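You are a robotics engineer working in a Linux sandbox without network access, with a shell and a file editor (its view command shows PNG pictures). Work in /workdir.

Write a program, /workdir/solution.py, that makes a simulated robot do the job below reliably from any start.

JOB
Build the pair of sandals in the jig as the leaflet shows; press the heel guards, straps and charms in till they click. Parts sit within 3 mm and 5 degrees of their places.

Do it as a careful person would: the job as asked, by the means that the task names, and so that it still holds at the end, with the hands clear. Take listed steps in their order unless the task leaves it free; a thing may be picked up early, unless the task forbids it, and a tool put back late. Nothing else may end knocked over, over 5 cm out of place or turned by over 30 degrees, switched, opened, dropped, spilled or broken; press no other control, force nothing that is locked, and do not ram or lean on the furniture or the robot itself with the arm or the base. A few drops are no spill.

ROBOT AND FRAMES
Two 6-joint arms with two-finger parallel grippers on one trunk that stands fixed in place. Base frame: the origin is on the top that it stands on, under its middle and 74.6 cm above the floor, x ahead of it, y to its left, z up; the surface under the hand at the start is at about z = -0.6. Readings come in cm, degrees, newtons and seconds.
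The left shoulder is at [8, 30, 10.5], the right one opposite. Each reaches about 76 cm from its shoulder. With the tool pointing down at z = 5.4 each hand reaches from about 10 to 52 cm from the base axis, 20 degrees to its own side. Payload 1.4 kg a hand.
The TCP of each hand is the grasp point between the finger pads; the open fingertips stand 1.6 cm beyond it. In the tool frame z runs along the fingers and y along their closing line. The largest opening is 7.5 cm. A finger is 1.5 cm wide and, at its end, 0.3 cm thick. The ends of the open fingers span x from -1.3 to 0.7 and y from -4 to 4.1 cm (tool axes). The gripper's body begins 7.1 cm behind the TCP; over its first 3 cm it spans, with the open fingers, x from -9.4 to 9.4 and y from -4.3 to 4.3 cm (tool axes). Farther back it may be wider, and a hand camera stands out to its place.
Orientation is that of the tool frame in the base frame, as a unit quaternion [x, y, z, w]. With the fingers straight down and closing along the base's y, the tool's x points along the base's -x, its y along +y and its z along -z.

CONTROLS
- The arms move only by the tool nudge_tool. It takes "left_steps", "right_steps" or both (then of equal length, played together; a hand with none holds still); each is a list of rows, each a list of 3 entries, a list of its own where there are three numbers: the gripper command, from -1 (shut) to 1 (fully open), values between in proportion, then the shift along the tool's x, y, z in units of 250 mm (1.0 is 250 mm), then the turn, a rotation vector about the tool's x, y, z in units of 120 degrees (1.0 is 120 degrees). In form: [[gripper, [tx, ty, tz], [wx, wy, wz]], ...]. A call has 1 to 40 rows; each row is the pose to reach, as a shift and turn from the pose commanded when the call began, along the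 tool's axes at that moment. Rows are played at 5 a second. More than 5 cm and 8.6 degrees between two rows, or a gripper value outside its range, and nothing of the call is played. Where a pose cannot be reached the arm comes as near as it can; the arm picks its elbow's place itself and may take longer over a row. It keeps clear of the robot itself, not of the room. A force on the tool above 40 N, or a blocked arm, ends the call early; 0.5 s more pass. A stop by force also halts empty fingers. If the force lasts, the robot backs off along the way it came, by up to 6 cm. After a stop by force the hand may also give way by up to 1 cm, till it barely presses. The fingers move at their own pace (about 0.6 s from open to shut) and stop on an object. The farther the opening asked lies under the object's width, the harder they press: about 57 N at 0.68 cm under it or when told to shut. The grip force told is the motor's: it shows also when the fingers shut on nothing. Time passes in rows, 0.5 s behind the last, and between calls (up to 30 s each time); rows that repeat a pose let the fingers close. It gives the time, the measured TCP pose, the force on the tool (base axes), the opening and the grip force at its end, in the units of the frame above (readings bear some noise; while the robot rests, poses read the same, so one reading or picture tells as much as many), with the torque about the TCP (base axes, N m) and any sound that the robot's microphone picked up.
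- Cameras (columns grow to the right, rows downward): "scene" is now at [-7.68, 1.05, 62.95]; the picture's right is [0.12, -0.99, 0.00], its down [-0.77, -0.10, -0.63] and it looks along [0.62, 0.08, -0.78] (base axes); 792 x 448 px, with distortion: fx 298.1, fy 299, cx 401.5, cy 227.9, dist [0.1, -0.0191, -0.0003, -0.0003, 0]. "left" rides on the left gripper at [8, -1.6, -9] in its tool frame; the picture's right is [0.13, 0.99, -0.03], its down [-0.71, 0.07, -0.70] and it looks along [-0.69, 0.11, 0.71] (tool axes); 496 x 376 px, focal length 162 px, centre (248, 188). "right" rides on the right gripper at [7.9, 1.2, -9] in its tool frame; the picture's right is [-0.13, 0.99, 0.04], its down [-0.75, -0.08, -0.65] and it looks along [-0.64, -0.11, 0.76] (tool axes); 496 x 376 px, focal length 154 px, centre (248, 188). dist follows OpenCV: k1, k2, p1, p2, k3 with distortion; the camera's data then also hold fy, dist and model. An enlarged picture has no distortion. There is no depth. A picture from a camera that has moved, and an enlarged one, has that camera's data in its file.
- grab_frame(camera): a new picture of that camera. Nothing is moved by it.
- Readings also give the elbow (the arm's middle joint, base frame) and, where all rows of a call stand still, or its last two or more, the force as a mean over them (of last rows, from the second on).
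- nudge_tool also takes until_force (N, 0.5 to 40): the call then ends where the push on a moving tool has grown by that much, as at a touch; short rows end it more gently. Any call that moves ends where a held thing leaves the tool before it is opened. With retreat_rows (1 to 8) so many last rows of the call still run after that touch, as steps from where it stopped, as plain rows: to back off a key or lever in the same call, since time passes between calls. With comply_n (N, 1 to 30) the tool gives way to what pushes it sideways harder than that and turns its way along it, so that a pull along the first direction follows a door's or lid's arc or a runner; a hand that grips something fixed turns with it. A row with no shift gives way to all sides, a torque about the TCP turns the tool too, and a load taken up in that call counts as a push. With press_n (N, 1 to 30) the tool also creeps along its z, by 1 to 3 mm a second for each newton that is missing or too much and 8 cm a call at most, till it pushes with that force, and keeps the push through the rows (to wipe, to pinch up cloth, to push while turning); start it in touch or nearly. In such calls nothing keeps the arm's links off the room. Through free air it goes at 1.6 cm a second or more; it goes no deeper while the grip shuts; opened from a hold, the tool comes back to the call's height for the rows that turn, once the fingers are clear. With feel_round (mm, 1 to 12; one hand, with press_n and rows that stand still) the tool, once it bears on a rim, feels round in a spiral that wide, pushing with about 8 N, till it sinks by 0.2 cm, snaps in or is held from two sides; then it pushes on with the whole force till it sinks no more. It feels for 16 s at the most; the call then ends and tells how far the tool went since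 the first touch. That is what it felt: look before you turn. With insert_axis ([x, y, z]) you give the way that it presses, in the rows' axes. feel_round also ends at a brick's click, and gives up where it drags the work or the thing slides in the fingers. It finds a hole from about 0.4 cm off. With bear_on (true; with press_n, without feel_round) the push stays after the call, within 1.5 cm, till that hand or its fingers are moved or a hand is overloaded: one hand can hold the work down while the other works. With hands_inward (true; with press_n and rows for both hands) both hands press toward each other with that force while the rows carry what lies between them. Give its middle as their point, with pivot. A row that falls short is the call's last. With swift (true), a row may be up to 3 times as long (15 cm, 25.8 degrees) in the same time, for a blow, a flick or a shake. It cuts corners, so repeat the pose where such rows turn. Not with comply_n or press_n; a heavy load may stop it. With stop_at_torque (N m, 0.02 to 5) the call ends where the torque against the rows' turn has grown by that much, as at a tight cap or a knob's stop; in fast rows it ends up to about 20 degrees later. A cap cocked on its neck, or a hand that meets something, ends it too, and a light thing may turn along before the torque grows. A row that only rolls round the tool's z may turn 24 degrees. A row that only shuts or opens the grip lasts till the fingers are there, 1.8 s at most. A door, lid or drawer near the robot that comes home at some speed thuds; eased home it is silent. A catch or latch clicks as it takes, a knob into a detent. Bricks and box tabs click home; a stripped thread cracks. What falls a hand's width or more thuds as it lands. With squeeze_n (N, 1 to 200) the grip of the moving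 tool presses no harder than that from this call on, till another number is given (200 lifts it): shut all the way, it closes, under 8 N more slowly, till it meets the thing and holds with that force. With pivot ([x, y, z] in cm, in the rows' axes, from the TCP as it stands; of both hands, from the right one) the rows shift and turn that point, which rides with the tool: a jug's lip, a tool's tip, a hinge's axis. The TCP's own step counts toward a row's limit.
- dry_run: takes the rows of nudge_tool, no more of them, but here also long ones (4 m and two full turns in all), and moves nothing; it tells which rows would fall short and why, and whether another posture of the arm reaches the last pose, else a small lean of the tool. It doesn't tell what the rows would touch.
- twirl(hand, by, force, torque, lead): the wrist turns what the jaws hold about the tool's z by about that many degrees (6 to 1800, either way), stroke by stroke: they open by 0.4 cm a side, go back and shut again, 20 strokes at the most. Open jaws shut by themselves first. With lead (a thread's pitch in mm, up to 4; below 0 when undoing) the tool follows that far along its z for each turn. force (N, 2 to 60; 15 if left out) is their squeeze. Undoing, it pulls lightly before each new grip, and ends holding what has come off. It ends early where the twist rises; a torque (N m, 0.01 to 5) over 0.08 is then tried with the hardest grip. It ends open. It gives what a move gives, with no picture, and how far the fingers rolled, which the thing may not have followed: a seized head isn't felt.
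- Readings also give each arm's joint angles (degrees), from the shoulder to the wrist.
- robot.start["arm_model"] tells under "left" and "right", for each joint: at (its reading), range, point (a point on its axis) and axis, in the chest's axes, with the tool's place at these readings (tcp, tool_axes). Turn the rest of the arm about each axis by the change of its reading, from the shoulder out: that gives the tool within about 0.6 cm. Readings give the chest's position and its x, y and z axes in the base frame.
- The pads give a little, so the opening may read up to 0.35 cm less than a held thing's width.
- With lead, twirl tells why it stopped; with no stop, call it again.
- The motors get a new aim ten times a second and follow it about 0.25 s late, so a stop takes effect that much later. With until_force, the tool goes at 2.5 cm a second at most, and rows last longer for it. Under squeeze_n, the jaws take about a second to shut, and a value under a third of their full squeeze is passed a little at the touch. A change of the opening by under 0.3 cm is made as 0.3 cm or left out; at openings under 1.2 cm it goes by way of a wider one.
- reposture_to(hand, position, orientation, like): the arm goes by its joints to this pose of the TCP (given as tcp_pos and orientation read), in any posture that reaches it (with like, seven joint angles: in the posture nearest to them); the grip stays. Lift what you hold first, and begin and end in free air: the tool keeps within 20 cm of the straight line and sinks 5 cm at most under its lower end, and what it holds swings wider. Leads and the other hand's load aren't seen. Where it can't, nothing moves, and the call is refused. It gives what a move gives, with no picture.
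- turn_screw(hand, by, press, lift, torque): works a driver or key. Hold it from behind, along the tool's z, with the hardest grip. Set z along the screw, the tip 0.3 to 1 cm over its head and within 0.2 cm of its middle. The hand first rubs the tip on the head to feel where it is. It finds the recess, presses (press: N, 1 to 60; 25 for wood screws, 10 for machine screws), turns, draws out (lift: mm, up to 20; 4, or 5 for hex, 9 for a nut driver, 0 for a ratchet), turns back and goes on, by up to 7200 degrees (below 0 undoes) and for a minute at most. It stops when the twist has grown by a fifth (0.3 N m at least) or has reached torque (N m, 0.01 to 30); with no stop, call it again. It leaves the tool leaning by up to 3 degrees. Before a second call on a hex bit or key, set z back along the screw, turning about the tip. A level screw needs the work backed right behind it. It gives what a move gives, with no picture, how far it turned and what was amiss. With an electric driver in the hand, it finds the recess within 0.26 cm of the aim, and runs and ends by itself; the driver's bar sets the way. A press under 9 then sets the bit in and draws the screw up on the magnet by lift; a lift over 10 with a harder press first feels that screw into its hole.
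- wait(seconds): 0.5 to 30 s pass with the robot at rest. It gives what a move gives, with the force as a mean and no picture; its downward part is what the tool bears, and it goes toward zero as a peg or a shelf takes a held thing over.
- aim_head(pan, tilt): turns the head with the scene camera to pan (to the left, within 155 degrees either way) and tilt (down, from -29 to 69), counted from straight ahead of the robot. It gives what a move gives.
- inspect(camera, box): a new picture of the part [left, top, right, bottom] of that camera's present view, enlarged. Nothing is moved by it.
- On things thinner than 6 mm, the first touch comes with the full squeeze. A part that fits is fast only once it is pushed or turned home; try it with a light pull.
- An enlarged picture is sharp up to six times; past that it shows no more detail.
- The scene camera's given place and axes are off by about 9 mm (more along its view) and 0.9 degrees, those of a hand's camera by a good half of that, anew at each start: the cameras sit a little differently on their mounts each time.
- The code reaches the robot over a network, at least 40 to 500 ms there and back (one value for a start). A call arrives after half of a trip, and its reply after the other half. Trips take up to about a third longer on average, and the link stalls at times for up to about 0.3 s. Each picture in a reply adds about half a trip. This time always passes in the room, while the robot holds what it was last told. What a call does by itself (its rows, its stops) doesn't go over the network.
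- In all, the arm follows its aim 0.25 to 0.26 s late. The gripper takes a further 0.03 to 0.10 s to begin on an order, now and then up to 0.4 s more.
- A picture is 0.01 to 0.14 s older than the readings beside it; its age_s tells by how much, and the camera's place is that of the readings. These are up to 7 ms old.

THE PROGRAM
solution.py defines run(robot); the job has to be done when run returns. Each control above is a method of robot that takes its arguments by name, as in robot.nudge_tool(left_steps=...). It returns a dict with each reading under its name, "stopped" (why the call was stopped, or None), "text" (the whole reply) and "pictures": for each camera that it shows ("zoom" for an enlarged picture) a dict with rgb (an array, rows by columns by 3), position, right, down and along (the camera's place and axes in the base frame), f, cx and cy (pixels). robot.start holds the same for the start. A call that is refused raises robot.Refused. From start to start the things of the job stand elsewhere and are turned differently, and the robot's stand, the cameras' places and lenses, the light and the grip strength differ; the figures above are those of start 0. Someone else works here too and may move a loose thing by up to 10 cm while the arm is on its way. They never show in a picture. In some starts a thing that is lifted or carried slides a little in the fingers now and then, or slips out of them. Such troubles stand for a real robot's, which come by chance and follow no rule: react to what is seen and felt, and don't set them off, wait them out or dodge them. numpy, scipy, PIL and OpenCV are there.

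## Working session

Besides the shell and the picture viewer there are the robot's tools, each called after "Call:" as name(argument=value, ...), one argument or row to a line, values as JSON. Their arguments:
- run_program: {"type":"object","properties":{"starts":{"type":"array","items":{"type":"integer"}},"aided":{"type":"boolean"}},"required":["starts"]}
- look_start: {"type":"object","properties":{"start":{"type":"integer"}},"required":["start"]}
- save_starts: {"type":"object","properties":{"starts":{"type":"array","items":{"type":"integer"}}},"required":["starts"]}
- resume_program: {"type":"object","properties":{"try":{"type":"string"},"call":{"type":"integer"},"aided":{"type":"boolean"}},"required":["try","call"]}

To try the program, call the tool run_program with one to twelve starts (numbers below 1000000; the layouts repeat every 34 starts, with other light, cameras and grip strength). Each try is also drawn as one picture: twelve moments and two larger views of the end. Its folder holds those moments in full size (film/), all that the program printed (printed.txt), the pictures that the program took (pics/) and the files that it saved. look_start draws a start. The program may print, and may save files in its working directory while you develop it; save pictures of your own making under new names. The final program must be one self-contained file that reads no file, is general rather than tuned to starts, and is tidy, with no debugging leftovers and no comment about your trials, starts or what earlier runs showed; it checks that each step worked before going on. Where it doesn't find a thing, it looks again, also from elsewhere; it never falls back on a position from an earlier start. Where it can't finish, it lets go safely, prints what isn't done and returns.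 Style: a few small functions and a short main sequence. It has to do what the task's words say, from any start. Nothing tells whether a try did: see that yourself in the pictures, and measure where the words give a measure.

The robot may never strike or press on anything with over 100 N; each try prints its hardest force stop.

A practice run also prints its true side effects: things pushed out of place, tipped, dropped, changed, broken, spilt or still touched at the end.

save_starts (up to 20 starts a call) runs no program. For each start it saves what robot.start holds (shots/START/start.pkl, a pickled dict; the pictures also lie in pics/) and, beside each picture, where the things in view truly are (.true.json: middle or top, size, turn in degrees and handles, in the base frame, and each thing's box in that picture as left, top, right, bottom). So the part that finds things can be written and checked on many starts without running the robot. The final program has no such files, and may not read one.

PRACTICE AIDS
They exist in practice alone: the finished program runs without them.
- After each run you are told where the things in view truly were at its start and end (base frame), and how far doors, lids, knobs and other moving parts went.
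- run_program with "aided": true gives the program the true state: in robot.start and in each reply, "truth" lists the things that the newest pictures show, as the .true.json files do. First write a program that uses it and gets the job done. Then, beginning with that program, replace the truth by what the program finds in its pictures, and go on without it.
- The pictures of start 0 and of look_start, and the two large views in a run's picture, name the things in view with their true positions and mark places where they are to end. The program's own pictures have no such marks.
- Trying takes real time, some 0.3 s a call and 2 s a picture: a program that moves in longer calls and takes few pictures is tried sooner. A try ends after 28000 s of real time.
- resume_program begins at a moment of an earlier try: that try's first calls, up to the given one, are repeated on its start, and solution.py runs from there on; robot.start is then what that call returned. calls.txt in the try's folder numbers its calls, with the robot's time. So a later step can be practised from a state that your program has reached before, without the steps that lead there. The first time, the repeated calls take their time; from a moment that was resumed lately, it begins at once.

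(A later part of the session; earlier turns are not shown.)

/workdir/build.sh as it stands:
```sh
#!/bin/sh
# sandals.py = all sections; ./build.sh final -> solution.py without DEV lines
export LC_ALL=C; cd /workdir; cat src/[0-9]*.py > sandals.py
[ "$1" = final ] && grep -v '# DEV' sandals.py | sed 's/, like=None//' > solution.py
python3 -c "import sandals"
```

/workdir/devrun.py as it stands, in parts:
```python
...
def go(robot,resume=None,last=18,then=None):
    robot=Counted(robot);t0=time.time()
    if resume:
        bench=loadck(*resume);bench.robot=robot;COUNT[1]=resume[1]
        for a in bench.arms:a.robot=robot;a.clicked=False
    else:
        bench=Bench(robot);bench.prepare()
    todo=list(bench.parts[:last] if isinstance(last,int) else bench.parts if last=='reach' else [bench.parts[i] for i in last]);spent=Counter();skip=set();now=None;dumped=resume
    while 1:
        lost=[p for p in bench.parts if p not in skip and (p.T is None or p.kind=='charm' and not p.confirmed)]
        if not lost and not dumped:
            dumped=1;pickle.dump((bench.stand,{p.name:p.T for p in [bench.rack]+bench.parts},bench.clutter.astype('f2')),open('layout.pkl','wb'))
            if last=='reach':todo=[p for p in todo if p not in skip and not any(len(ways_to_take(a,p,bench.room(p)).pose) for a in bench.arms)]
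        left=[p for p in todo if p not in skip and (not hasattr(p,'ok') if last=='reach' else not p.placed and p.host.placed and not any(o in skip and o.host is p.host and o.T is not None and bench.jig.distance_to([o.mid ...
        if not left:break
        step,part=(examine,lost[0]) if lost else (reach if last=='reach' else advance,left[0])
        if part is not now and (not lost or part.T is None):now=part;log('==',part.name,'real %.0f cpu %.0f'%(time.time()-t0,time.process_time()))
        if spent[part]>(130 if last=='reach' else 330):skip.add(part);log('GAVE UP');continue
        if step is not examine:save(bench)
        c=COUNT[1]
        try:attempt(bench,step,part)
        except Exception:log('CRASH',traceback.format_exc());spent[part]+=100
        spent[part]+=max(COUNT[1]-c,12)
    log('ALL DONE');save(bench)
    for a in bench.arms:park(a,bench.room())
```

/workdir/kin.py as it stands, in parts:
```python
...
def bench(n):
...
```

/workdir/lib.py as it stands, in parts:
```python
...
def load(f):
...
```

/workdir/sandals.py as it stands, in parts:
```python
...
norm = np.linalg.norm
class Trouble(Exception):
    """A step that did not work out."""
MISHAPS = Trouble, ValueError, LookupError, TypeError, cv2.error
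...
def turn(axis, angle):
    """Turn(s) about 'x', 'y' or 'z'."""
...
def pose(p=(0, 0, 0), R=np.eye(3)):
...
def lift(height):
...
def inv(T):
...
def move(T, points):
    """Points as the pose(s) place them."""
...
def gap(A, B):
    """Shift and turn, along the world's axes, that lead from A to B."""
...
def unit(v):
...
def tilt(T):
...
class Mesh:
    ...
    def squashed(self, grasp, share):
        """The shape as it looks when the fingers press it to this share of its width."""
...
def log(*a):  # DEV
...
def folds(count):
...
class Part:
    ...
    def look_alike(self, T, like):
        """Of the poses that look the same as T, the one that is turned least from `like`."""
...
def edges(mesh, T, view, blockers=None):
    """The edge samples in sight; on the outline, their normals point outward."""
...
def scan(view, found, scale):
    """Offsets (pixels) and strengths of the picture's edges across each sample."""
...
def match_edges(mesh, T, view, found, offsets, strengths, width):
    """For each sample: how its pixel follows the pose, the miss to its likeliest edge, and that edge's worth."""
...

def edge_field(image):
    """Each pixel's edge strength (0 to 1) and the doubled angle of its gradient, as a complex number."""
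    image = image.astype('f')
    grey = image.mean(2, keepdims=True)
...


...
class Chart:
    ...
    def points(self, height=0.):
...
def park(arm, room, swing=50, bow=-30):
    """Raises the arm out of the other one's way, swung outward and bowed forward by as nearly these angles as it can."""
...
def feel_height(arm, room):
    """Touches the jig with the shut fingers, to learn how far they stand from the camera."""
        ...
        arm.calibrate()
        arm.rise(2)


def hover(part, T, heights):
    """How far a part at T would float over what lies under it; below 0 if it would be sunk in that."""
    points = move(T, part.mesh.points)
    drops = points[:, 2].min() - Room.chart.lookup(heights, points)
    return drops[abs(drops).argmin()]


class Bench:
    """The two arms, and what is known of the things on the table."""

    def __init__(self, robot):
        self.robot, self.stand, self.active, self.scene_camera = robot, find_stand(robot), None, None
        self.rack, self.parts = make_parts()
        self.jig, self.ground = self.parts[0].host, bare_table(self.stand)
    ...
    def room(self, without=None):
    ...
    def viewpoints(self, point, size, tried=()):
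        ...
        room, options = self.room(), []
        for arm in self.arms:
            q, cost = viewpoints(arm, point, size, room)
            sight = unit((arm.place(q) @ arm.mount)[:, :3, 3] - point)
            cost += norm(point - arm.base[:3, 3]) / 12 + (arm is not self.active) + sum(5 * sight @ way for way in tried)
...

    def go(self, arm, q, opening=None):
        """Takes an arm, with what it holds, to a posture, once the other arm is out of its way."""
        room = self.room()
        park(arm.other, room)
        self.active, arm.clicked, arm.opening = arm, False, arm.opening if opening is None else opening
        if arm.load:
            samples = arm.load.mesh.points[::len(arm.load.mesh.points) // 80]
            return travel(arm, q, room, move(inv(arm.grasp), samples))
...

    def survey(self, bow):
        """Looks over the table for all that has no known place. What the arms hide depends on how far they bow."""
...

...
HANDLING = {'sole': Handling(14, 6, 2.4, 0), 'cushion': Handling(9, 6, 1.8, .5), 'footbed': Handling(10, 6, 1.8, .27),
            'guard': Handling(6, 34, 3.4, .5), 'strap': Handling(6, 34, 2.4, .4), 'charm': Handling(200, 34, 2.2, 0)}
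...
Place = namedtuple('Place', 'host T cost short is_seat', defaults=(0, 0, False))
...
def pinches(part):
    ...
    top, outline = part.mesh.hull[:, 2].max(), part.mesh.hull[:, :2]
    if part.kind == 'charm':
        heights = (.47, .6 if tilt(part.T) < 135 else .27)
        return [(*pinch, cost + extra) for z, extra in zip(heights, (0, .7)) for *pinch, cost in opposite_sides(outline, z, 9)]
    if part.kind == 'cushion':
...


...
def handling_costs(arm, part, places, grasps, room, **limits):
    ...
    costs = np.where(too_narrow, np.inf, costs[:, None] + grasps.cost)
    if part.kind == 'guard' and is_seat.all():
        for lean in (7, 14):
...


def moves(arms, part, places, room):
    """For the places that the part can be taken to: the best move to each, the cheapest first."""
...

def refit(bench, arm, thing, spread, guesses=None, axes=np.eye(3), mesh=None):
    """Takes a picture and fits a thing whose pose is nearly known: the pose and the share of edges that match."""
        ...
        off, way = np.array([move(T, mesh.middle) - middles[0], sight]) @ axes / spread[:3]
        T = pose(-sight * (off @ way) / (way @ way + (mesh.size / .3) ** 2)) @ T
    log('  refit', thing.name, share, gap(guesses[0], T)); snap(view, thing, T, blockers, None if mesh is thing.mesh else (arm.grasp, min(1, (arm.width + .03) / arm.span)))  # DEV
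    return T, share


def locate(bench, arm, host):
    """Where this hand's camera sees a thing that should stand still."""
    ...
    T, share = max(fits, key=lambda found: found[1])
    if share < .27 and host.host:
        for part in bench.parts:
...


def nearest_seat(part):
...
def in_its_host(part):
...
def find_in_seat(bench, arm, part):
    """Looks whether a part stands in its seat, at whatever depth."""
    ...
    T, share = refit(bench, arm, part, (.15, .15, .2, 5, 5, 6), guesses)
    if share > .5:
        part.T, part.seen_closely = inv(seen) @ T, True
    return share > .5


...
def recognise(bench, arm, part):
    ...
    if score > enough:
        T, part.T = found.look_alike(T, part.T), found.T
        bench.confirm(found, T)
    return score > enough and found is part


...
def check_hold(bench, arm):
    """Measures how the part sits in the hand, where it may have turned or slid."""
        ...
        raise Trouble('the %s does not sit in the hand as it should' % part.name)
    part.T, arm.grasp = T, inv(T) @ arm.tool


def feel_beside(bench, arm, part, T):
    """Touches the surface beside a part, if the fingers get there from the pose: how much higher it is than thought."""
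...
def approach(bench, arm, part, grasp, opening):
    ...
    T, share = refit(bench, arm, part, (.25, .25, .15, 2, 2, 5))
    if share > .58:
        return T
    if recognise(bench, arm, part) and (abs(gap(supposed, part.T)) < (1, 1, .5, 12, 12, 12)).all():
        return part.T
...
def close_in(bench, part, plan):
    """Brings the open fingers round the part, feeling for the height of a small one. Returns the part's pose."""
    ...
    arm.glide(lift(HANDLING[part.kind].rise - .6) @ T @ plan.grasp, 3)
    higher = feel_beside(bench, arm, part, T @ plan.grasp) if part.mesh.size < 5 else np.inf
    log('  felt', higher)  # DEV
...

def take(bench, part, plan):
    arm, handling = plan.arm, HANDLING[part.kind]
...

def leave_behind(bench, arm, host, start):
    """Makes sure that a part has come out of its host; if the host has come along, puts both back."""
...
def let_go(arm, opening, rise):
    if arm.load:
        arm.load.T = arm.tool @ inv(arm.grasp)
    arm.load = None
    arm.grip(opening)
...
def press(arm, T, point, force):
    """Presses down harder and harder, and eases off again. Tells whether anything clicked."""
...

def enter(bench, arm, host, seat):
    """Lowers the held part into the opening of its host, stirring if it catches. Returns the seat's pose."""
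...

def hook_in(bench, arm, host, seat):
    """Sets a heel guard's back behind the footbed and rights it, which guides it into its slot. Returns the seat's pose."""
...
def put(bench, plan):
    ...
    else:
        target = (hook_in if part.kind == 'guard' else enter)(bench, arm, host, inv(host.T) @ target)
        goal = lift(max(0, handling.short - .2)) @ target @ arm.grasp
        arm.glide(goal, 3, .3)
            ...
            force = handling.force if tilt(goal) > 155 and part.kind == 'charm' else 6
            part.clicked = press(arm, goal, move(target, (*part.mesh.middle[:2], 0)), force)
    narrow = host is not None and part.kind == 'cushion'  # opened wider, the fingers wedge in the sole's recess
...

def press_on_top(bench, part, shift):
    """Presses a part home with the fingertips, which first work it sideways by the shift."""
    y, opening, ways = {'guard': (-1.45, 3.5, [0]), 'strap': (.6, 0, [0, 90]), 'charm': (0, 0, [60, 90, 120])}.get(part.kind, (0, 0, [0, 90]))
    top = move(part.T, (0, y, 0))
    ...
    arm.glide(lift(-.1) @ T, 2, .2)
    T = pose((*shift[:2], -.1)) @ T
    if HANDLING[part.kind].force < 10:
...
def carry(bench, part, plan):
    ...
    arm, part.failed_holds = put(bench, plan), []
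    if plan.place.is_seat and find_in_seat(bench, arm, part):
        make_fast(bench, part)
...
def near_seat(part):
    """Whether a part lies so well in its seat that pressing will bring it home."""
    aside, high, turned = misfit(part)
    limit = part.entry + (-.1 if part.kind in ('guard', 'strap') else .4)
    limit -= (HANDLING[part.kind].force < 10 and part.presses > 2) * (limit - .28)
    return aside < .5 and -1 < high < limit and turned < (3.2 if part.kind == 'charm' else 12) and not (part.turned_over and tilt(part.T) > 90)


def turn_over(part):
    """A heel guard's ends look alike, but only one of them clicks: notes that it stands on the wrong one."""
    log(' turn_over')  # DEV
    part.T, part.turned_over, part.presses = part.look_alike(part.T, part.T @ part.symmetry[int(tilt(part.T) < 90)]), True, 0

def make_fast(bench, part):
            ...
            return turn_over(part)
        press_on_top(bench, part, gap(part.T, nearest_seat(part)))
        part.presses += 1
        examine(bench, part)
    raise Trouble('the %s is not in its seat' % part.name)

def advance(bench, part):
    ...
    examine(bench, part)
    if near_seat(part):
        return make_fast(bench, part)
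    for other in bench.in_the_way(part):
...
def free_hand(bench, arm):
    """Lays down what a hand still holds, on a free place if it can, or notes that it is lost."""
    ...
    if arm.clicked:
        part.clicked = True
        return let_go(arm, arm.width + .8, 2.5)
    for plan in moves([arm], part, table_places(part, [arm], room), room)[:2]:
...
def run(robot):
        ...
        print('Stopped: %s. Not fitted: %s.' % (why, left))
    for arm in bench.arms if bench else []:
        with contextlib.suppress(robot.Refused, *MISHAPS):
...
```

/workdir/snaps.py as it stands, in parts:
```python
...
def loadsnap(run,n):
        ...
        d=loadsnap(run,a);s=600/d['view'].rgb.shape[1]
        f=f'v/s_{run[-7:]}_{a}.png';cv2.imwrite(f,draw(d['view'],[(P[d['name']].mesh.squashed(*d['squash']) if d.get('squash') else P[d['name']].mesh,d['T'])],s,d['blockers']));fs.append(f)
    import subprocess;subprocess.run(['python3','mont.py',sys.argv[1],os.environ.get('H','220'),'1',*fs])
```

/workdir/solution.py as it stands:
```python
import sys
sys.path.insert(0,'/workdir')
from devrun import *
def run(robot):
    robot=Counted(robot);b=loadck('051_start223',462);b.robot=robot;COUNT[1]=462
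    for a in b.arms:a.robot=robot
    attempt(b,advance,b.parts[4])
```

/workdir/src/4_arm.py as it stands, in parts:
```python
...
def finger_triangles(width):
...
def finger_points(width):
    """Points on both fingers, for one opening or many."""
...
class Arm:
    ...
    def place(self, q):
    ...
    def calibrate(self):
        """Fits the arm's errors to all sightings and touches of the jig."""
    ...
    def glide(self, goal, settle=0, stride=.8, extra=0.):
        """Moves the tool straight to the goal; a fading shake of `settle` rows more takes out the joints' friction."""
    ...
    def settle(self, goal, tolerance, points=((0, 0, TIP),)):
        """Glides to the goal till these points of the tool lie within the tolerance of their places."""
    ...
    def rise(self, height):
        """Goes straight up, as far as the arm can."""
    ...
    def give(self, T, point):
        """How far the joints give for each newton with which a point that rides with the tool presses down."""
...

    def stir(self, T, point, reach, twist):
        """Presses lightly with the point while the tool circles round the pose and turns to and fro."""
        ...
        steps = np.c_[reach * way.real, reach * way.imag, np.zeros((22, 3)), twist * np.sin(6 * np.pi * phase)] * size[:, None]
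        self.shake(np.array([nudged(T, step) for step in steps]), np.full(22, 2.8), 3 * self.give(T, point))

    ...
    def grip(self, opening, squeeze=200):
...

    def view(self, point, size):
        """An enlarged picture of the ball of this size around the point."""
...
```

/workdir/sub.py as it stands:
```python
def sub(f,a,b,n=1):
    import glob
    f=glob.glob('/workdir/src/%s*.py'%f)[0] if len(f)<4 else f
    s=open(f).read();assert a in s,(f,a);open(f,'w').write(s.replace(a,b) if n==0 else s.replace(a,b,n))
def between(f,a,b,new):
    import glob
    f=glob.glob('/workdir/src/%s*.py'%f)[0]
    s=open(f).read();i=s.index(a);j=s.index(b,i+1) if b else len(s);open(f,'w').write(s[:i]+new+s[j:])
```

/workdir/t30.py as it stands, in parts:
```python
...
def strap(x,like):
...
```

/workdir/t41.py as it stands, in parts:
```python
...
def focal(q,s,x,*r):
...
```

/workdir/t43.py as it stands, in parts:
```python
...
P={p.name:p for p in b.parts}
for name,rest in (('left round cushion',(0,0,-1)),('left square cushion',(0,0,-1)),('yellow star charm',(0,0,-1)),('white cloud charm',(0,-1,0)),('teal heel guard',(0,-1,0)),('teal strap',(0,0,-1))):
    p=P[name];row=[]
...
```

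```bash
cd /workdir && cat > t72.py <<'E'
from snaps import *
import glob,os
def support(mesh,T,view,blockers,scale):
    found=edges(mesh,T,view,blockers)
    if not len(found.index):return 0,0
    rows=match_edges(mesh,T,view,found,*scan(view,found,scale),scale*1.2)
    return rows[:,8]@(rows[:,7]-.4)*mesh.step,rows[:,8].sum()*mesh.step
M=P['teal strap'].mesh
tell=(M.points[:,2]<1.2)&((abs(M.along[:,1])<.5)|(M.points[:,1]>1.7))
for run in sys.argv[1:]:
    out={}
    for f in sorted(glob.glob(f'runs/{run}/snaps/*.pkl')):
        if b'strap' not in open(f,'rb').read():continue
        n=int(f[-8:-4]);d=loadsnap(run,n)
        if 'strap' not in d['name']:continue
        if np.linalg.norm(abs(d['T'][:3,3])-(5,2.98,1.22))<.3:continue
        m=copy.copy(M.squashed(*d['squash']) if d.get('squash') else M);m.weight=M.weight*tell
        v=d['view'];T=d['T'];sc=max(1,v.focal[0]/norm(T[:3,3]-v.T[:3,3])*.06)
        b=d['blockers'] if d['blockers'] is not None else move(d['tool'],finger_triangles(d['width']))
        a,b=support(m,T,v,b,sc),support(m,T@turn('z',180),v,b,sc)
        out.setdefault(d['name'],[]).append('%d%s:%.1f/%.1f'%(n,'h' if d.get('squash') else '',a[0],b[0]))
    for k,v in out.items():print(run[-3:],k[0],' '.join(v[:14]))
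E
export OPENBLAS_NUM_THREADS=1; python3 t72.py 051_start219 050_start186 051_start222 051_start224 050_start176 050_start180 2>&1 | cut -c1-400
```

```text
219 o 125:1.9/-1.2 784:0.7/-0.4 800:0.0/-0.2 816:3.4/-2.4 840:0.5/-0.4 861:4.5/-1.8 882:3.1/-2.3 903:0.6/-0.4 927:0.7/-0.3 930:2.5/-1.4 935h:2.8/-1.7 938h:2.7/-0.7 1457:0.0/0.0 1458:0.0/0.0
219 t 964:0.4/1.0 967:-0.5/1.6 977:1.8/-1.1 979:0.0/0.8 982:-1.1/1.9 987h:-1.6/2.2 988h:-1.7/2.2 992h:-0.3/2.2 1002h:-0.8/2.3 1010h:-0.8/2.3 1020h:-1.0/2.3 1028h:-1.4/2.3 1033:0.0/0.7 1036:-0.4/0.8
186 o 358:3.0/-1.4 1484:0.9/0.0 1503:0.8/0.0 1517:5.7/-2.0 1809:0.7/-0.4 1829:0.8/-0.4 1832:0.7/-0.3 1838h:0.9/-0.2 1842h:0.5/-0.2
186 t 1871:0.0/0.2 1874:-0.5/1.0 1879h:-0.6/1.4 1882h:-0.4/1.4 1889h:0.4/1.5 1897h:-0.2/1.6 1907h:0.0/1.4 1908h:-0.1/1.2 1918h:-0.3/1.6 1923:0.6/0.0 1926:2.2/-1.1 1932h:-1.7/-1.6 1933h:0.0/0.0 1939h:2.0/2.1
222 t 319:2.5/-0.7 1223:0.7/-0.1 1226:1.4/-0.5 1232h:1.5/-0.2 1235h:1.5/-0.6 1578:-0.4/-0.3 1579:-0.3/-0.3 1585:-0.2/-0.4 1888:-0.5/-0.6 1949:-0.6/-1.0 2003:0.2/-0.7 2034:0.3/0.4 2064:-0.1/-0.4 2065:-0.4/-0.3
222 o 1138:3.9/-2.1 1164:1.8/-1.7 1169:3.4/-1.3 1176h:5.1/-0.1 1179h:5.5/1.0 1184:0.0/-0.2 1187:1.3/-0.4 1192h:1.4/-0.7 1195h:1.3/-0.2
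224 o 1055:0.6/-0.1 1073:0.6/-0.1 1093:5.4/0.0 1097:1.4/-0.0 1102h:1.5/-0.7 1105h:1.3/-0.0 1114:0.4/0.3
224 t 1134:0.9/0.0 1137:1.1/-0.6 1142h:1.5/-0.7 1147h:1.5/-0.5 1158:0.1/-0.5
176 t 108:2.3/-1.1 833:0.7/-0.3 836:1.1/-0.6 846:0.7/-0.3 848:0.7/-0.3 851:2.0/-1.1 857h:2.4/-1.3 860h:2.1/-1.4 865:1.0/-0.2 868:1.6/-0.8 873h:1.9/-0.8 876h:1.3/-0.9
176 o 712:0.5/-0.3 732:0.6/-0.6 751:4.4/-2.3 772:1.0/-0.2 793:0.8/-0.7 796:0.4/0.4 802h:0.4/0.4 805h:0.4/0.2
180 o 211:2.2/-0.7 791:0.7/-0.2 812:0.7/-0.4 825:0.5/0.0 849:0.0/-0.2 852:1.0/-0.3 857h:1.6/-0.3 861h:1.0/-0.5
180 t 883:1.5/-1.1 888:3.0/-1.5 896h:3.8/-1.9 899h:3.1/-1.3
```

```bash
cd /workdir && ls runs/051_start224 | grep -v "^ck" | head -20; cat runs/051_start224/printed.txt | head -5; cat L R; W=150 ./L 051_start224 "SLANT\|look_over" | awk '$1>1170&&$1<1330' | head -70
```

```text
calls.txt
film
film.png
layout.pkl
log.txt
pics
plan0025.pkl
plan0025.png
plan0097.pkl
plan0097.png
plan1466.pkl
plan1466.png
printed.txt
snaps
solution.py
#!/bin/sh
# L run [regex to drop] : compact log
grep -v "options\| jig \|settle${2:+\|$2}" /workdir/runs/$1/log.txt | sed 's/  */ /g; s/\[ /[/g; s/ \]/]/g; s/\([ [-]\)0\./\1./g; s/ [0-9]*s / /; s/ charm//g; s/ cushion//g; s/ heel//g; s/recognise .* -> /rec /' | cut -c1-${W:-170}
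#!/usr/bin/env python3
"""R runprefix : one compact line per start"""
import sys,glob,re
for r in sorted(glob.glob('/workdir/runs/%s*'%sys.argv[1]),key=lambda r:int(r.split('start')[1])):
    out=[];
    for l in open(r+'/log.txt'):
        w=l.split()
        if len(w)<3 or not w[0].isdigit():
            if 'Error' in l:out.append(l.strip()[:90])
            continue
        k=w[2]
        if k=='==':out.append('|'+w[3][0]+(w[4] if w[4]!='heel' else 'guard')[:3]+' ')
        elif k in('aside','direct','shove','look_over','overview'):out.append({'aside':'a','direct':'D','shove':'S','look_over':'l','overview':'O'}[k])
        elif k=='depth':out.append('.')
        elif k=='misfit':out.append('m')
        elif k=='turn_over':out.append('F')
        elif k=='TROUBLE':
            for a,b in(('not where','gone'),('missed','miss'),('has moved','moved'),('does not sit','sit'),('left the tool','drop'),('go into','entry'),('no hand','nohand'),('not in its seat','seat'),('clear way','way'),('fell short','short'),('cannot reach','reach'),('in sight','unseen'),('force','FORCE'),('',' '.join(w[3:])[-50:])):
                if a in l:out.append('<%s@%s>'%(b,w[0]));break
        elif k in('GAVE','CRASH'):out.append(' %s@%s '%(k,w[0]))
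        n=w[0]
    print(r.split('start')[-1],n,re.sub(r'l{5,}',lambda m:'l%d'%len(m[0]),re.sub(r'\|\w+ a?D\.{1,2}m{1,2}(?=\||$)','|',''.join(out))))
1172 rec white cloud .74 [.01 .03 -.17 -.47 -3.21 -.03] tilt 89.66 low -.2 
1172 aside white cloud left 17.03 None [-18.92 -5.22] tilt 90.0 90.0 tool .0 .0 pad [.52 1.28] w 1.8 2.9
1175 refit white cloud .71 [.11 -.02 -.12 .28 -.82 -.5]
1178 felt -.22
1179 refit white cloud .74 [-.1 -.07 -. -.11 -1.24 .31]
1181 gripped white cloud width 1.63 of 1.8 force 52.0 [.02 .05 .01 .06 .15 -.22]
1183 refit white cloud .69 [.04 .05 -.01 -.42 -1.11 -.96]
1183 put white cloud None .08 lean .0 grasp off [.06 .01 -.17 -1.19 -.23 -.86]
1185 refit white cloud .67 [. . .02 .77 -1.73 .07]
1190 rec white cloud .77 [-.1 -.03 -.14 -1.06 .16 2.06] tilt 89.83 low -.15 
1190 aside white cloud left 16.31 None [18.1 -17.29] tilt 90.0 90.0 tool .0 .0 pad [.52 1.28] w 1.8 2.9
1193 refit white cloud .76 [-.04 -.01 -.13 .29 .96 -.38]
1196 felt -.21
1197 refit white cloud .75 [.04 -.04 -. 1.04 -.13 -1.09]
1199 gripped white cloud width 1.63 of 1.8 force 52.4 [.05 .04 . .02 .03 -.24]
1201 refit white cloud .64 [-.1 .03 .03 .14 -1.15 .26]
1201 put white cloud None .06 lean .0 grasp off [.06 .02 -.01 -.24 -1.1 .23]
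1204 refit white cloud .73 [. -.01 -.01 -.52 1.36 -.95]
1209 rec white cloud .75 [.19 .06 -.08 -.08 .58 -.55] tilt 90.21 low -.09 
1209 aside white cloud left 15.96 None [21.2 -17.88] tilt 90.0 90.0 tool .0 .0 pad [.28 1.28] w 1.8 2.9
1212 refit white cloud .74 [.02 .01 -.11 .56 .53 -.17]
1215 felt -.19
1216 refit white cloud .7 [-.06 -. -. .07 1.08 .52]
1218 gripped white cloud width 1.65 of 1.8 force 52.2 [. .06 .01 .06 -.12 .14]
1220 refit white cloud .66 [.05 -.01 -.06 -.13 .32 -.15]
1220 put white cloud None .01 lean .0 grasp off [-.08 .05 -.12 .12 -.06 -.1]
1222 refit white cloud .68 [-.01 -. -. -.6 -1.27 -.82]
1227 rec white cloud .68 [.07 -.1 -.07 .27 .8 -1.33] tilt 90.26 low -.08 
1227 aside white cloud left 15.98 None [-19.55 -5.98] tilt 90.0 90.0 tool .0 .0 pad [.28 1.28] w 1.8 2.9
1230 refit white cloud .73 [-.06 .07 -.08 .71 -.17 -.39]
1233 felt -.19
1234 refit white cloud .69 [.09 -.06 -. .68 .64 -.51]
1237 gripped white cloud width 1.65 of 1.8 force 51.8 [-.02 .05 . -.01 -.01 .1]
1239 refit white cloud .6 [.05 -. -.03 -.88 .3 -1.4]
1240 refit white cloud .65 [.07 -.07 -.22 -48.24 -48.24 -7.73]
1240 put white cloud None 1.02 lean .0 grasp off [.45 -.05 -.1 -4.48 -18.31 -2.03]
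1242 refit white cloud .57 [-. .04 -.01 2.39 .09 -1.08]
1243 refit white cloud .71 [-.04 -.13 -.05 -13.52 -38.36 -11.21]
1249 rec white cloud .78 [-.08 -.05 -.15 .17 -1.65 -1.37] tilt 90.19 low -.17 
1249 aside white cloud left 13.7 strap [-5. 1.08] tilt 90.0 .0 tool 42.0 48.0 pad [.15 1.47] w 1.8 2.9
1252 refit white cloud .8 [.06 .05 -.14 .58 .52 -.88]
1255 felt -.2
1256 refit white cloud .8 [.1 .1 -. -.65 .39 .43]
1259 gripped white cloud width 1.63 of 1.8 force 51.3 [.04 .01 -. -.01 -.01 .02]
1261 refit white cloud .7 [.02 -.05 .07 1.13 -.56 .51]
1261 put white cloud orange strap 2.21 lean .0 grasp off [-.1 .02 .01 -.23 1.03 .89]
1265 refit white cloud .81 [.01 . .06 .63 -1.56 -.22]
1266 refit orange strap .82 [.03 .04 -.06 -.38 -. -.26]
1269 depth .18 [.13 .1 -.2 .47 -.61 .03]
1274 rec white cloud .75 [.47 .07 .6 -.12 .28 -.54] tilt .3 low 5.78 
1274 direct white cloud left 2.73 strap [-5. 1.08] tilt .3 .0 tool .3 .0 pad [.07 1.44] w 1.15 2.25
1277 refit white cloud .84 [-.04 -.01 -. -.51 .92 .97]
1280 felt -.22
1281 refit white cloud .43 [-.46 .1 .01 2.47 -3.22 .2]
1281 TROUBLE white cloud the white cloud has moved
1283 rec white cloud .39 [1.93 -.68 -1.4 -116.77 19.43 -124.86] tilt 86.45 low 4.36 
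1285 rec white cloud .31 [-2.14 .64 -.04 106.19 -17.87 -96.69] tilt 90.48 low 5.44 
1287 rec white cloud .33 [-.45 -1.08 3.04 47.09 -28.54 133.4] tilt 42.35 low 8.89 
1287 TROUBLE white cloud the white cloud is not where it was seen
1291 rec white cloud .44 [-.68 .14 -.28 -29.72 108.11 114.1] tilt 92.86 low -.26 
1293 rec white cloud .31 [-.52 .65 -.58 -13.26 118.39 119.52] tilt 90.91 low -.54 
1295 rec white cloud .43 [.16 .96 1.46 13.45 107.91 -122.36] tilt 97.6 low 1.4 
1295 TROUBLE white cloud the white cloud is not where it was seen
1297 rec white cloud .3 [.05 .36 .41 -9.84 -86.67 18.88] tilt 93.23 low .16 
1299 rec white cloud .38 [-.94 .19 .37 -.07 30.77 175.49] tilt 160.29 low .1 
1301 rec white cloud .44 [.02 .18 1.09 94.32 -36.06 -95.32] tilt 94.32 low 1.1 
1301 TROUBLE white cloud the white cloud is not where it was seen
1311 rec white cloud .5 [.32 1.4 -.03 -96. -75.44 11.69] tilt 88.57 low 1.05 
1313 rec white cloud .31 [-.15 -1.66 -1.15 70.06 4.71 -56.58] tilt 40.29 low -.07 
1317 rec white cloud .3 [1.01 -.77 -.99 169.69 20.52 26.32] tilt 82.65 low .04 
```

```bash
cd /workdir && H=240 python3 snaps.py 5 051_start224 1265 1274 1277 1281 1283
```

```text
(no output)
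```

View /workdir/v/a.png

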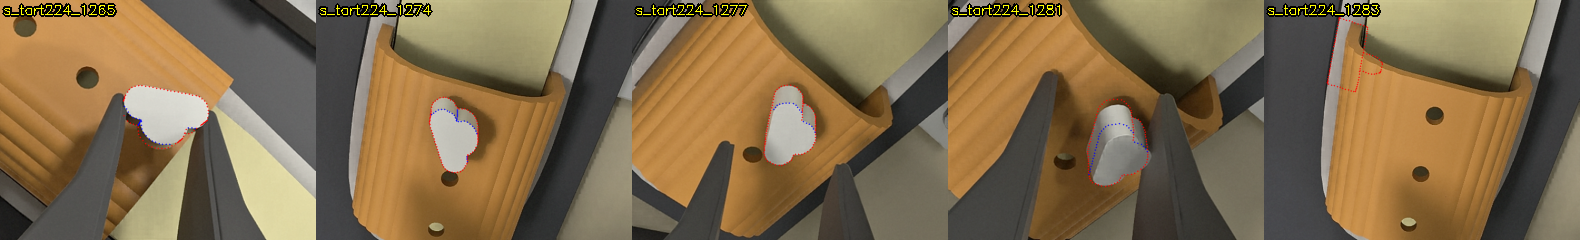

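```bash
cd /workdir && cat > t73.py <<'E'
from snaps import *
run='051_start224'
S=P['orange strap'];C=P['white cloud charm']
T0=pose((-5,2.98,1.22))
vs=[]
for n in (1265,1274,1277,1281):
    d=loadsnap(run,n);v=d['view']
    T,s=fit(S.mesh,T0,[v],(.3,.3,.2,1,1,2),np.vstack([move(d['tool'],finger_triangles(d['width'])),move(d['T'],C.mesh.tri)]),(6,4,2,1,1))
    c=move(d['T'],C.mesh.middle)
    print(n,s,gap(T0,T),'cloud in strap',(inv(T)@d['T'])[:3,3],'ray',unit(c-v.T[:3,3]),norm(c-v.T[:3,3]), 'tool',d['tool'][:3,3],d['tool'][:3,2])
E
python3 t73.py; grep -h "^126[5-9]" runs/051_start224/log.txt | cut -c1-150; for r in runs/05[01]*; do awk '/ put /{c=($0~/charm/)} c&&/ depth /{printf "%s ",$4} c&&/heard: snap/{printf "S "} c&&/ put /{printf "|"}' $r/log.txt; done | sed 's/|\+/|/g; s/0\./\./g'
```

```text
1265 0.7238578522657051 [ 0.02  0.03 -0.06 -0.59  0.11 -0.24] cloud in strap [ 0.07 -2.03  5.74] ray [ 0.22  0.01 -0.97] 13.683763320200761 tool [-5.97  0.41  8.  ] [ 0.66  0.37 -0.66]
1274 0.7848198103237644 [ 0.2   0.04 -0.08 -0.08 -0.25 -0.44] cloud in strap [ 0.3  -1.88  5.23] ray [-0.08  0.39 -0.92] 17.62296029232215 tool [-4.69  2.54 13.41] [ 0.01  0.01 -1.  ]
1277 0.5520453918697145 [ 0.19 -0.01  0.01 -0.2  -0.36 -0.47] cloud in strap [ 0.28 -1.85  5.14] ray [-0.36  0.41 -0.84] 15.531573953082534 tool [-4.44  1.2  10.2 ] [-0.01 -0.01 -1.  ]
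1281 0.5176780808848361 [-0.    0.03  0.01  0.29  0.02 -0.22] cloud in strap [-0.03 -1.75  4.95] ray [-0.46  0.47 -0.76] 13.518027177127633 tool [-4.58  1.1   7.2 ] [-0.02 -0.02 -1.  ]
1265 2661s   refit white cloud charm 0.81 [ 0.01  0.    0.06  0.63 -1.56 -0.22]
1266 2661s   refit orange strap 0.82 [ 0.03  0.04 -0.06 -0.38 -0.   -0.26]
1267 2664s   settle 0.17 [-0.16  0.03  0.01  0.09 -0.02  0.28]
1268 2668s   settle 0.04 [ 0.02  0.01 -0.05 -0.17 -0.13  0.14]
1269 2671s   depth 0.18 [ 0.13  0.1  -0.2   0.47 -0.61  0.03]
|.14 |.27 S |.4 S |.27 S |.45 S |.33 S |-.36 |.46 S |.15 .13 .15 .11 .12 .12 .5 S |.39 S |.26 S |.06 .06 .02 .38 |-.04 .37 S |.53 S |.12 |.18 .18 .65 S |.36 S |-.01 -.04 -.02 .0 -.01 .02 .29 S |.53 |.11 |-.74 -.75 -.75 .38 S |.41 S |.5 S |.47 S |.07 .1 .09 .41 S |.03 .52 S |.25 |.43 S |.45 S |.54 S |.34 S |.08 .61 S |.46 S |.19 .61 S |.06 .2 S .56 |.44 S |.27 |.31 S |.06 .55 S |.45 S |.4 S |.2 .55 S |.16 S .74 |.03 |.0 .02 .4 S |.32 S |.5 S |.5 S |.04 .05 .06 .02 .04 .03 .3 S |.05 .48 S |.51 S |.53 S |.49 S |.18 .18 .18 .44 S |.44 S |.45 S |.13 |.03 .01 .03 -.01 .45 S |.32 S |.46 S |.08 .5 S |.39 S |.45 S |.59 S |.44 |.46 S |.39 S |.46 S |.22 |.46 S |.53 S |.42 S |.35 S |.09 .58 |.01 .03 S .62 |.05 .44 S |.26 |.47 S |.4 S |.47 |.08 .53 S |.31 S |.53 S |.14 .18 .17 .39 S |.18 |.4 S |.19 .6 S |.3 S |.49 S |.54 S |.3 S |.29 S |.18 .2 .2 .52 S |.37 S |.45 S |.51 S |.17 |.04 .33 S |.36 S |.39 S |.46 S |.18 .34 |-.05 .44 S |.52 S |.12 |.09 .09 .1 -.05 -.03 -.05 .14 .13 .12 .14 |.29 |-.6 -.61 -.62 -.04 -.02 .41 S |.33 |-.03 .12 .46 S |.43 S |.16 |.5 S |.45 S |.06 .08 .07 .04 .55 |.01 .04 -.01 -.03 .48 S |.3 S |.3 |.41 S |.51 S |.28 |.14 .21 .23 .2 .3 |.17 S .75 |.21 S .56 |.49 |.24 |.36 S |.5 S |.44 S |.22 .27 S |.29 S |.53 S |.18 |.48 S |.48 S |.46 S |.22 .49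 S |.46 S 
```

```bash
cd /workdir && grep -h "misfit.*charm.*False" runs/05[01]*/log.txt | awk '{printf "%s:%s,%s,%s ",$5,$7,$8,$9}'; echo; for r in runs/05[01]*; do awk '/ put /{c=($0~/charm/);n=$5} c&&/ push /{l=$0} c&&/ misfit /{split(l,a,"[");printf "%s %s| ", substr(n,1,2), a[3];c=0}' $r/log.txt; done | tr '|' '\n' | sed 's/\]//' | awk 'NF==7{n[$1]++;s[$1]+=$7;q[$1]+=$7*$7}END{for(k in n)print k,n[k],s[k]/n[k],sqrt(q[k]/n[k])}'; grep -h "direct.*charm" runs/05[01]*/log.txt | awk '{for(i=1;i<=NF;i++)if($i=="tool")printf "%s:%d ",substr($5,1,2),$(i+2)}' | tr ' ' '\n' | awk -F: '{t=$2<13?"a":$2<25?"b":"c";n[$1 t]++}END{for(k in n)printf "%s=%d ",k,n[k]}'
```

```text
heart:0.04,0.12,0.96 star:0.07,0.09,1.37 heart:0.07,0.08,1.5 flower:0.02,0.12,0.24 star:0.02,0.12,0.74 ball:0.09,0.06,0.0 heart:0.05,0.1,0.43 heart:0.07,0.12,1.15 flower:0.01,0.13,0.57 heart:0.03,0.12,1.14 ball:0.02,0.2,0.0 heart:0.05,0.1,1.17 heart:0.02,0.14,3.79 flower:0.06,0.11,1.25 heart:0.02,0.24,2.64 ball:0.08,0.04,0.0 heart:0.04,0.1,2.36 heart:0.02,0.12,3.03 cloud:0.06,0.06,2.93 heart:0.06,0.1,4.87 flower:0.08,0.14,1.31 star:0.33,0.32,1.63 heart:0.06,0.11,2.29 heart:0.06,0.11,2.19 
ba 19 -0.183684 0.215492
fl 17 -0.162941 0.237598
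he 31 -0.00806452 0.204632
di 19 -0.143158 0.242617
st 29 -0.13069 0.189837
cl 19 -0.145263 0.251584
fla=11 dia=18 dib=2 flb=4 flc=13 hea=3 heb=3 hec=28 sta=27 baa=12 bab=3 stb=2 bac=4 stc=3 cla=20 
```

```bash
cd /workdir && cp -r src src_052 && cat > e.py <<'E'
from sub import *
# 1 strap heading
sub('9_','''def refit(bench''','''def right_way_round(strap, mesh, T, view, blockers, trust):
    """A strap's ends differ only by its tabs: the pose, turned round if these match better that way by more than the trust."""
    (_, y, z), tabs = strap.mesh.points.T, copy.copy(mesh)
    tabs.weight = mesh.weight * (z < 1.2) * ((abs(mesh.along[:, 1]) < .5) | (y > 1.7))
    scale = max(1, .06 * view.focal[0] / norm(T[:3, 3] - view.T[:3, 3]))
    kept, turned = (support(tabs, way, view, blockers, scale) for way in T @ folds(2))
    return T @ turn('z', 180 * (turned > kept + trust))


def refit(bench''')
sub('3_','''def edge_field(''','''def support(mesh, T, view, blockers, scale):
    """The length of a shape's edges that the view shows, less some of that which it should show but does not."""
    found = edges(mesh, T, view, blockers)
    if not len(found.index):
        return 0.
    *_, worth, weight = match_edges(mesh, T, view, found, *scan(view, found, scale), 1.2 * scale).T
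    return mesh.step * weight @ (worth - .4)


def edge_field(''')
sub('9_','''(way @ way + (mesh.size / .3) ** 2)) @ T
''','''(way @ way + (mesh.size / .3) ** 2)) @ T
        if thing.kind == 'strap' and not thing.placed and share > .55:
            T = right_way_round(thing, mesh, T, view, blockers, .7)
''')
sub('9_','''        T, part.T = found.look_alike(T, part.T), found.T
''','''        if part.kind == 'strap':
            T = right_way_round(part, part.mesh, min(T @ folds(2), key=lambda way: norm(gap(way, part.T))), view, fingers, .15 * part.confirmed)
        T, part.T = found.look_alike(T, part.T), found.T
''')
sub('9_','''    part.T, arm.grasp = T, inv(T) @ arm.tool


def feel''','''    supposed, part.T, arm.grasp = part.T, T, inv(T) @ arm.tool
    if norm(gap(supposed, T)) > 120:
        raise Trouble('the %s is the wrong way round in the hand' % part.name)


def feel''')
sub('9_','''    if share > .58:
        return T
    if recognise''','''    if share > .58 and norm(gap(supposed, T)) < 120:
        return T
    if recognise''')
sub('9_',"if part.mesh.size < 5 else np.inf","if part.mesh.size < 5 and not in_its_host(part) else np.inf")
between('9_','def take(bench','def leave_behind','''def seize(bench, part, plan):
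    """Closes the fingers on a part. Returns the tool's pose."""
    arm, handling = plan.arm, HANDLING[part.kind]
    part.failed_holds.append((arm.side, plan.grasp))
    part.T = T = close_in(bench, part, plan)
    tool = arm.tool
    if part.kind == 'guard':  # held tighter, it springs from the fingers or is too narrow for its slot
        arm.grip(plan.width + .25)
        arm.grip(plan.width - (.14 if plan.place.is_seat else .45 if in_its_host(part) else .3))
    else:
        arm.pinch(handling.squeeze)
    log(' gripped', part.name, 'width', arm.width, 'of', plan.width, 'force', arm.reply[arm.side + '_gripper_force'], gap(tool, arm.tool))  # DEV
    arm.load, arm.grasp, arm.span = part, inv(T) @ tool, plan.width
    part.seen_closely, part.carried, part.sights = False, True, []
    arm.grasp = arm.grasp @ pose((0, (inv(arm.grasp) @ plan.grasp)[1, 3], 0))
    if not (.5 if part.kind == 'strap' else .8) * plan.width - .35 < arm.width < plan.width + .3:
        let_go(arm, plan.opening, handling.rise)
        raise Trouble('the fingers missed the %s' % part.name)
    return tool


def take(bench, part, plan):
    start, part.presses = seize(bench, part, plan), 0
    plan.arm.glide(lift(HANDLING[part.kind].rise) @ start, 2)
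    if in_its_host(part) and part.host is not bench.jig:
        leave_behind(bench, plan.arm, part.host, start)
    check_hold(bench, plan.arm)


''')
sub('4_','''    def view(self''','''    def pinch(self, squeeze):
        """Shuts the fingers with this force, till a soft thing gives way no more."""
        for _ in range(4):
            before = self.width
            self.grip(0, squeeze)
            if squeeze > 8 or before - self.width < .06:
                break

    def view(self''')
sub('4_',"def stir(self, T, point, reach, twist):","def stir(self, T, point, reach, twist, force=3):")
sub('4_',"3 * self.give(T, point))","force * self.give(T, point))")
between('9_','def enter(bench','def hook_in','''def enter(bench, arm, host, seat, force):
    """Lowers the held part into the opening of its host, stirring with this force if it catches. Returns the seat's pose."""
    part, target = arm.load, host.T @ seat
    for _ in range(4):
        arm.glide(lift(part.entry + .55) @ target @ arm.grasp, 6)
        check_hold(bench, arm)
        target = locate(bench, arm, host) @ seat
        rim = lift(part.entry) @ target @ arm.grasp
        corners = move(inv(arm.grasp), part.mesh.hull[move(target, part.mesh.hull)[:, 2].argsort()[:40]])
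        deepest = move(rim, finger_points(arm.width))[:, 2].min() - move(rim, corners)[:, 2].min()
        arm.settle(lift(.25) @ rim, .09, corners)
        arm.glide(lift(-.5) @ rim, 6, .2)
        for reach in (.12, .22, 0):
            depth = (move(rim, corners) - move(arm.tool, corners))[:, 2].mean()
            log('  depth', depth, deepest, gap(rim, arm.tool))  # DEV
            if arm.clicked or depth > .25 or depth > deepest - .15 and not (reach and part.kind == 'charm'):
                return target
            if reach:
                arm.stir(lift(-depth) @ rim, move(rim, corners).mean(0), reach, 32 * reach / part.mesh.size * (part.kind != 'charm'), force)
    raise Trouble('the %s does not go into the %s' % (part.name, host.name))


''')
sub('9_','''        target = (hook_in if part.kind == 'guard' else enter)(bench, arm, host, inv(host.T) @ target)
''','''        seat = inv(host.T) @ target
        target = hook_in(bench, arm, host, seat) if part.kind == 'guard' else enter(bench, arm, host, seat, 3 if plan.place.is_seat else 1.2)
''')
sub('9_',"            part.clicked = press(arm, goal,","            press(arm, goal,")
sub('9_','''        arm.load.T = arm.tool @ inv(arm.grasp)
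''','''        arm.load.T, arm.load.clicked = arm.tool @ inv(arm.grasp), arm.clicked
''')
sub('9_','''        part.clicked = True
        return let_go''','''        return let_go''')
sub('9_',", 'strap': (.6, 0, [0, 90]), 'charm': (0, 0, [60, 90, 120])}",", 'strap': (.6, 0, [0, 90])}")
sub('9_','''    if part.kind == 'charm':
        T = locate(bench, arm, part.host) @ inv(part.host.T) @ T
''','')
sub('9_','''    arm.rise(2)


# ---''','''    arm.rise(2)


def press_in_hand(bench, part):
    """Takes hold of a charm that stands loose in its hole, sets it straight and presses it home."""
    seat, handling = nearest_seat(part), HANDLING[part.kind]
    for plan in moves(bench.arms, part, [Place(part.host, seat, is_seat=True)], bench.room(part))[:1]:
        seize(bench, part, plan)
        check_hold(bench, plan.arm)
        goal = pose(gap(seat, part.T)[:3]) @ seat @ plan.arm.grasp
        plan.arm.glide(goal, 6, .3)
        press(plan.arm, goal, part.middle, handling.force)
        let_go(plan.arm, plan.opening, handling.rise)


# ---''')
sub('9_',"    if plan.place.is_seat and find_in_seat(bench, arm, part):","    if plan.place.is_seat and find_in_seat(bench, arm, part) or part.clicked:")
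sub('9_',"limit = part.entry + (-.1 if part.kind in ('guard', 'strap') else .4)","limit = part.entry + {'guard': -.1, 'strap': -.1, 'charm': -.2}.get(part.kind, .4)")
sub('9_',"turned < (3.2 if part.kind == 'charm' else 12)","turned < 12")
sub('9_','''        press_on_top(bench, part, gap(part.T, nearest_seat(part)))
        part.presses += 1
''','''        part.presses += 1
        (press_in_hand if part.kind == 'charm' else press_on_top)(bench, part)
''')
sub('9_','''def press_on_top(bench, part, shift):
    """Presses a part home with the fingertips, which first work it sideways by the shift."""''','''def press_on_top(bench, part):
    """Presses a part home with the fingertips, which first work it toward its seat."""''')
sub('9_',"pose((*shift[:2], -.1)) @ T","pose((*gap(part.T, nearest_seat(part))[:2], -.1)) @ T")
sub('9_',"    if near_seat(part):\n        return make_fast","    if part.clicked or near_seat(part):\n        return make_fast")
E
python3 e.py && ./build.sh; grep -n "limit" src/9_*.py; tail -12 runs/051_start227/log.txt | cut -c1-250; tail -5 runs/051_start227/printed.txt | cut -c1-300
```

```text
421:    limit = part.entry + {'guard': -.1, 'strap': -.1, 'charm': -.2}.get(part.kind, .4)
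422:    limit -= (HANDLING[part.kind].force < 10 and part.presses > 2) * (limit - .28)
423:    return aside < .5 and -1 < high < limit and turned < 12 and not (part.turned_over and tilt(part.T) > 90)
62 131s jig right 0.91 [-0.21 -0.21  0.19 -0.36  0.12  0.16]
64 137s jig right 0.88 [ 0.02  0.08 -0.01 -0.24  0.02 -0.01]
66 142s jig right 0.76 [ 0.03 -0.02  0.04 -0.08  0.02 -0.02]
68 146s jig right 0.83 [-0.01  0.02 -0.01 -0.1   0.04 -0.06]
70 150s jig right 0.67 [ 0.12 -0.12  0.1  -0.02 -0.07 -0.01]
72 155s jig right 0.89 [ 0.03 -0.09 -0.05  0.07  0.22 -0.1 ]
74 159s jig right 0.88 [-0.05  0.02  0.05 -0.03  0.16 -0.  ]
76 164s jig right 0.79 [-0.03  0.03 -0.04 -0.05  0.06  0.06]
76 164s calibrated right [0.8  0.72 0.75 0.57 0.53 0.32] [146.  138.5 136. ]
80 177s touch right 0.15 [-0.13  0.21 -0.84]
82 184s    TEXT left hand out of reach, approached as far as the arm can: row 12 (row 12: the arm would meet the other arm; short by 0.7 cm and 1.0 degrees)
82 184s STOP None  [ 1.04 18.79 39.   75.51  0.6  -0.6 ] [ 0.   19.64 38.96 75.14  0.66 -0.57]
    arm.play(np.vstack([path[1:], path[-1:]]))
    ~~~~~~~~^^^^^^^^^^^^^^^^^^^^^^^^^^^^^^^^^^
  File "/workdir/sandals.py", line 808, in play
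    raise Trouble(why)
sandals.Trouble: the arm fell short
```

```bash
cd /workdir && cat > e.py <<'E'
from sub import *
between('9_',"    limit = part.entry + {","\n\n\ndef turn_over",'''    limit = part.entry + {'guard': -.1, 'strap': -.1, 'charm': -.2}.get(part.kind, .4)
    jammed = part.presses > (5 if part.kind == 'guard' else 2) and (high > .28 or HANDLING[part.kind].force > 10)
    return aside < .5 and -.6 < high < limit and turned < 12 and not jammed and not (part.turned_over and tilt(part.T) > 90)''')
sub('9_','''    if share > .5:
        part.T, part.seen_closely = inv(seen) @ T, True
    return share > .5
''','''    found = share > .5 and move(T, part.mesh.middle)[2] > move(guesses[0], part.mesh.middle)[2] - .45
    if found:
        part.T, part.seen_closely = inv(seen) @ T, True
    return found
''')
sub('9_',"    if share < .27 and host.host:","    displaced = share > .55 and (abs(gap(host.T, T)) > (.7, .7, .55, 5, 5, 5)).any()\n    if host.host and (share < .27 or displaced):")
sub('8_','''    if part.kind == 'guard' and is_seat.all():''','''    if part.kind == 'charm' and is_seat.all():  # only an upright hand can press it home
        costs += 3 * (grasps.pose[:, 2, 2] > -.94)
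    if part.kind == 'guard' and is_seat.all():''')
sub('7_','''    def survey(self, bow):''','''    def raise_arms(self, *posture):
        """Parks both arms, first the one that has been at work. An arm that is stopped tries again."""
        for arm in sorted(self.arms, key=lambda arm: arm is not self.active) * 2:
            with contextlib.suppress(Trouble):
                park(arm, self.room(), *posture)

    def survey(self, bow):''')
sub('7_','''        for arm in self.arms:
            park(arm, self.room(), 0, bow)
''','''        self.raise_arms(0, bow)
''')
sub('7_','''        for arm in self.arms:
            park(arm, self.room())
''','''        self.raise_arms()
''')
sub('7_','''            room = self.room()
            park(arm.other, room)
            calibrate(arm, room)
            feel_height(arm, room)
''','''            self.raise_arms()
            calibrate(arm, self.room())
            with contextlib.suppress(Trouble):
                feel_height(arm, self.room())
''')
between('9_',"    for arm in bench.arms if bench else []:",None,'''    if bench:
        with contextlib.suppress(robot.Refused, *MISHAPS):
            for arm in bench.arms:
                if arm.load:
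                    free_hand(bench, arm)
        bench.raise_arms()
''')
E
python3 e.py && ./build.sh && sed -i 's/    for a in bench.arms:park(a,bench.room())/    bench.raise_arms()/' devrun.py && ./S 18; cat K; ls layouts; for r in runs/05[01]*; do n=$(( ${r##*start} % 34 )); [ -f $r/layout.pkl ] && cp $r/layout.pkl layouts/$n.pkl; done
```

```text
#!/bin/bash
# K "layouts A" "layouts B" [flags] : two offline planner runs side by side
export OPENBLAS_NUM_THREADS=1; cd /workdir
(timeout 560 python3 kin.py $1 $3 > /tmp/k1.txt 2>&1 & timeout 560 python3 kin.py $2 $3 > /tmp/k2.txt 2>&1; wait); cat /tmp/k1.txt /tmp/k2.txt | grep -v "^ direct" | sed 's/\([0-9]\)\.[0-9]*/\1/g; s/  */ /g; s/pad.*//; s/ charm//; s/ heel//' | cut -c1-220
10.pkl
11.pkl
12.pkl
14.pkl
15.pkl
16.pkl
17.pkl
18.pkl
2.pkl
21.pkl
23.pkl
3.pkl
30.pkl
32.pkl
5.pkl
6.pkl
7.pkl
8.pkl
9.pkl
```

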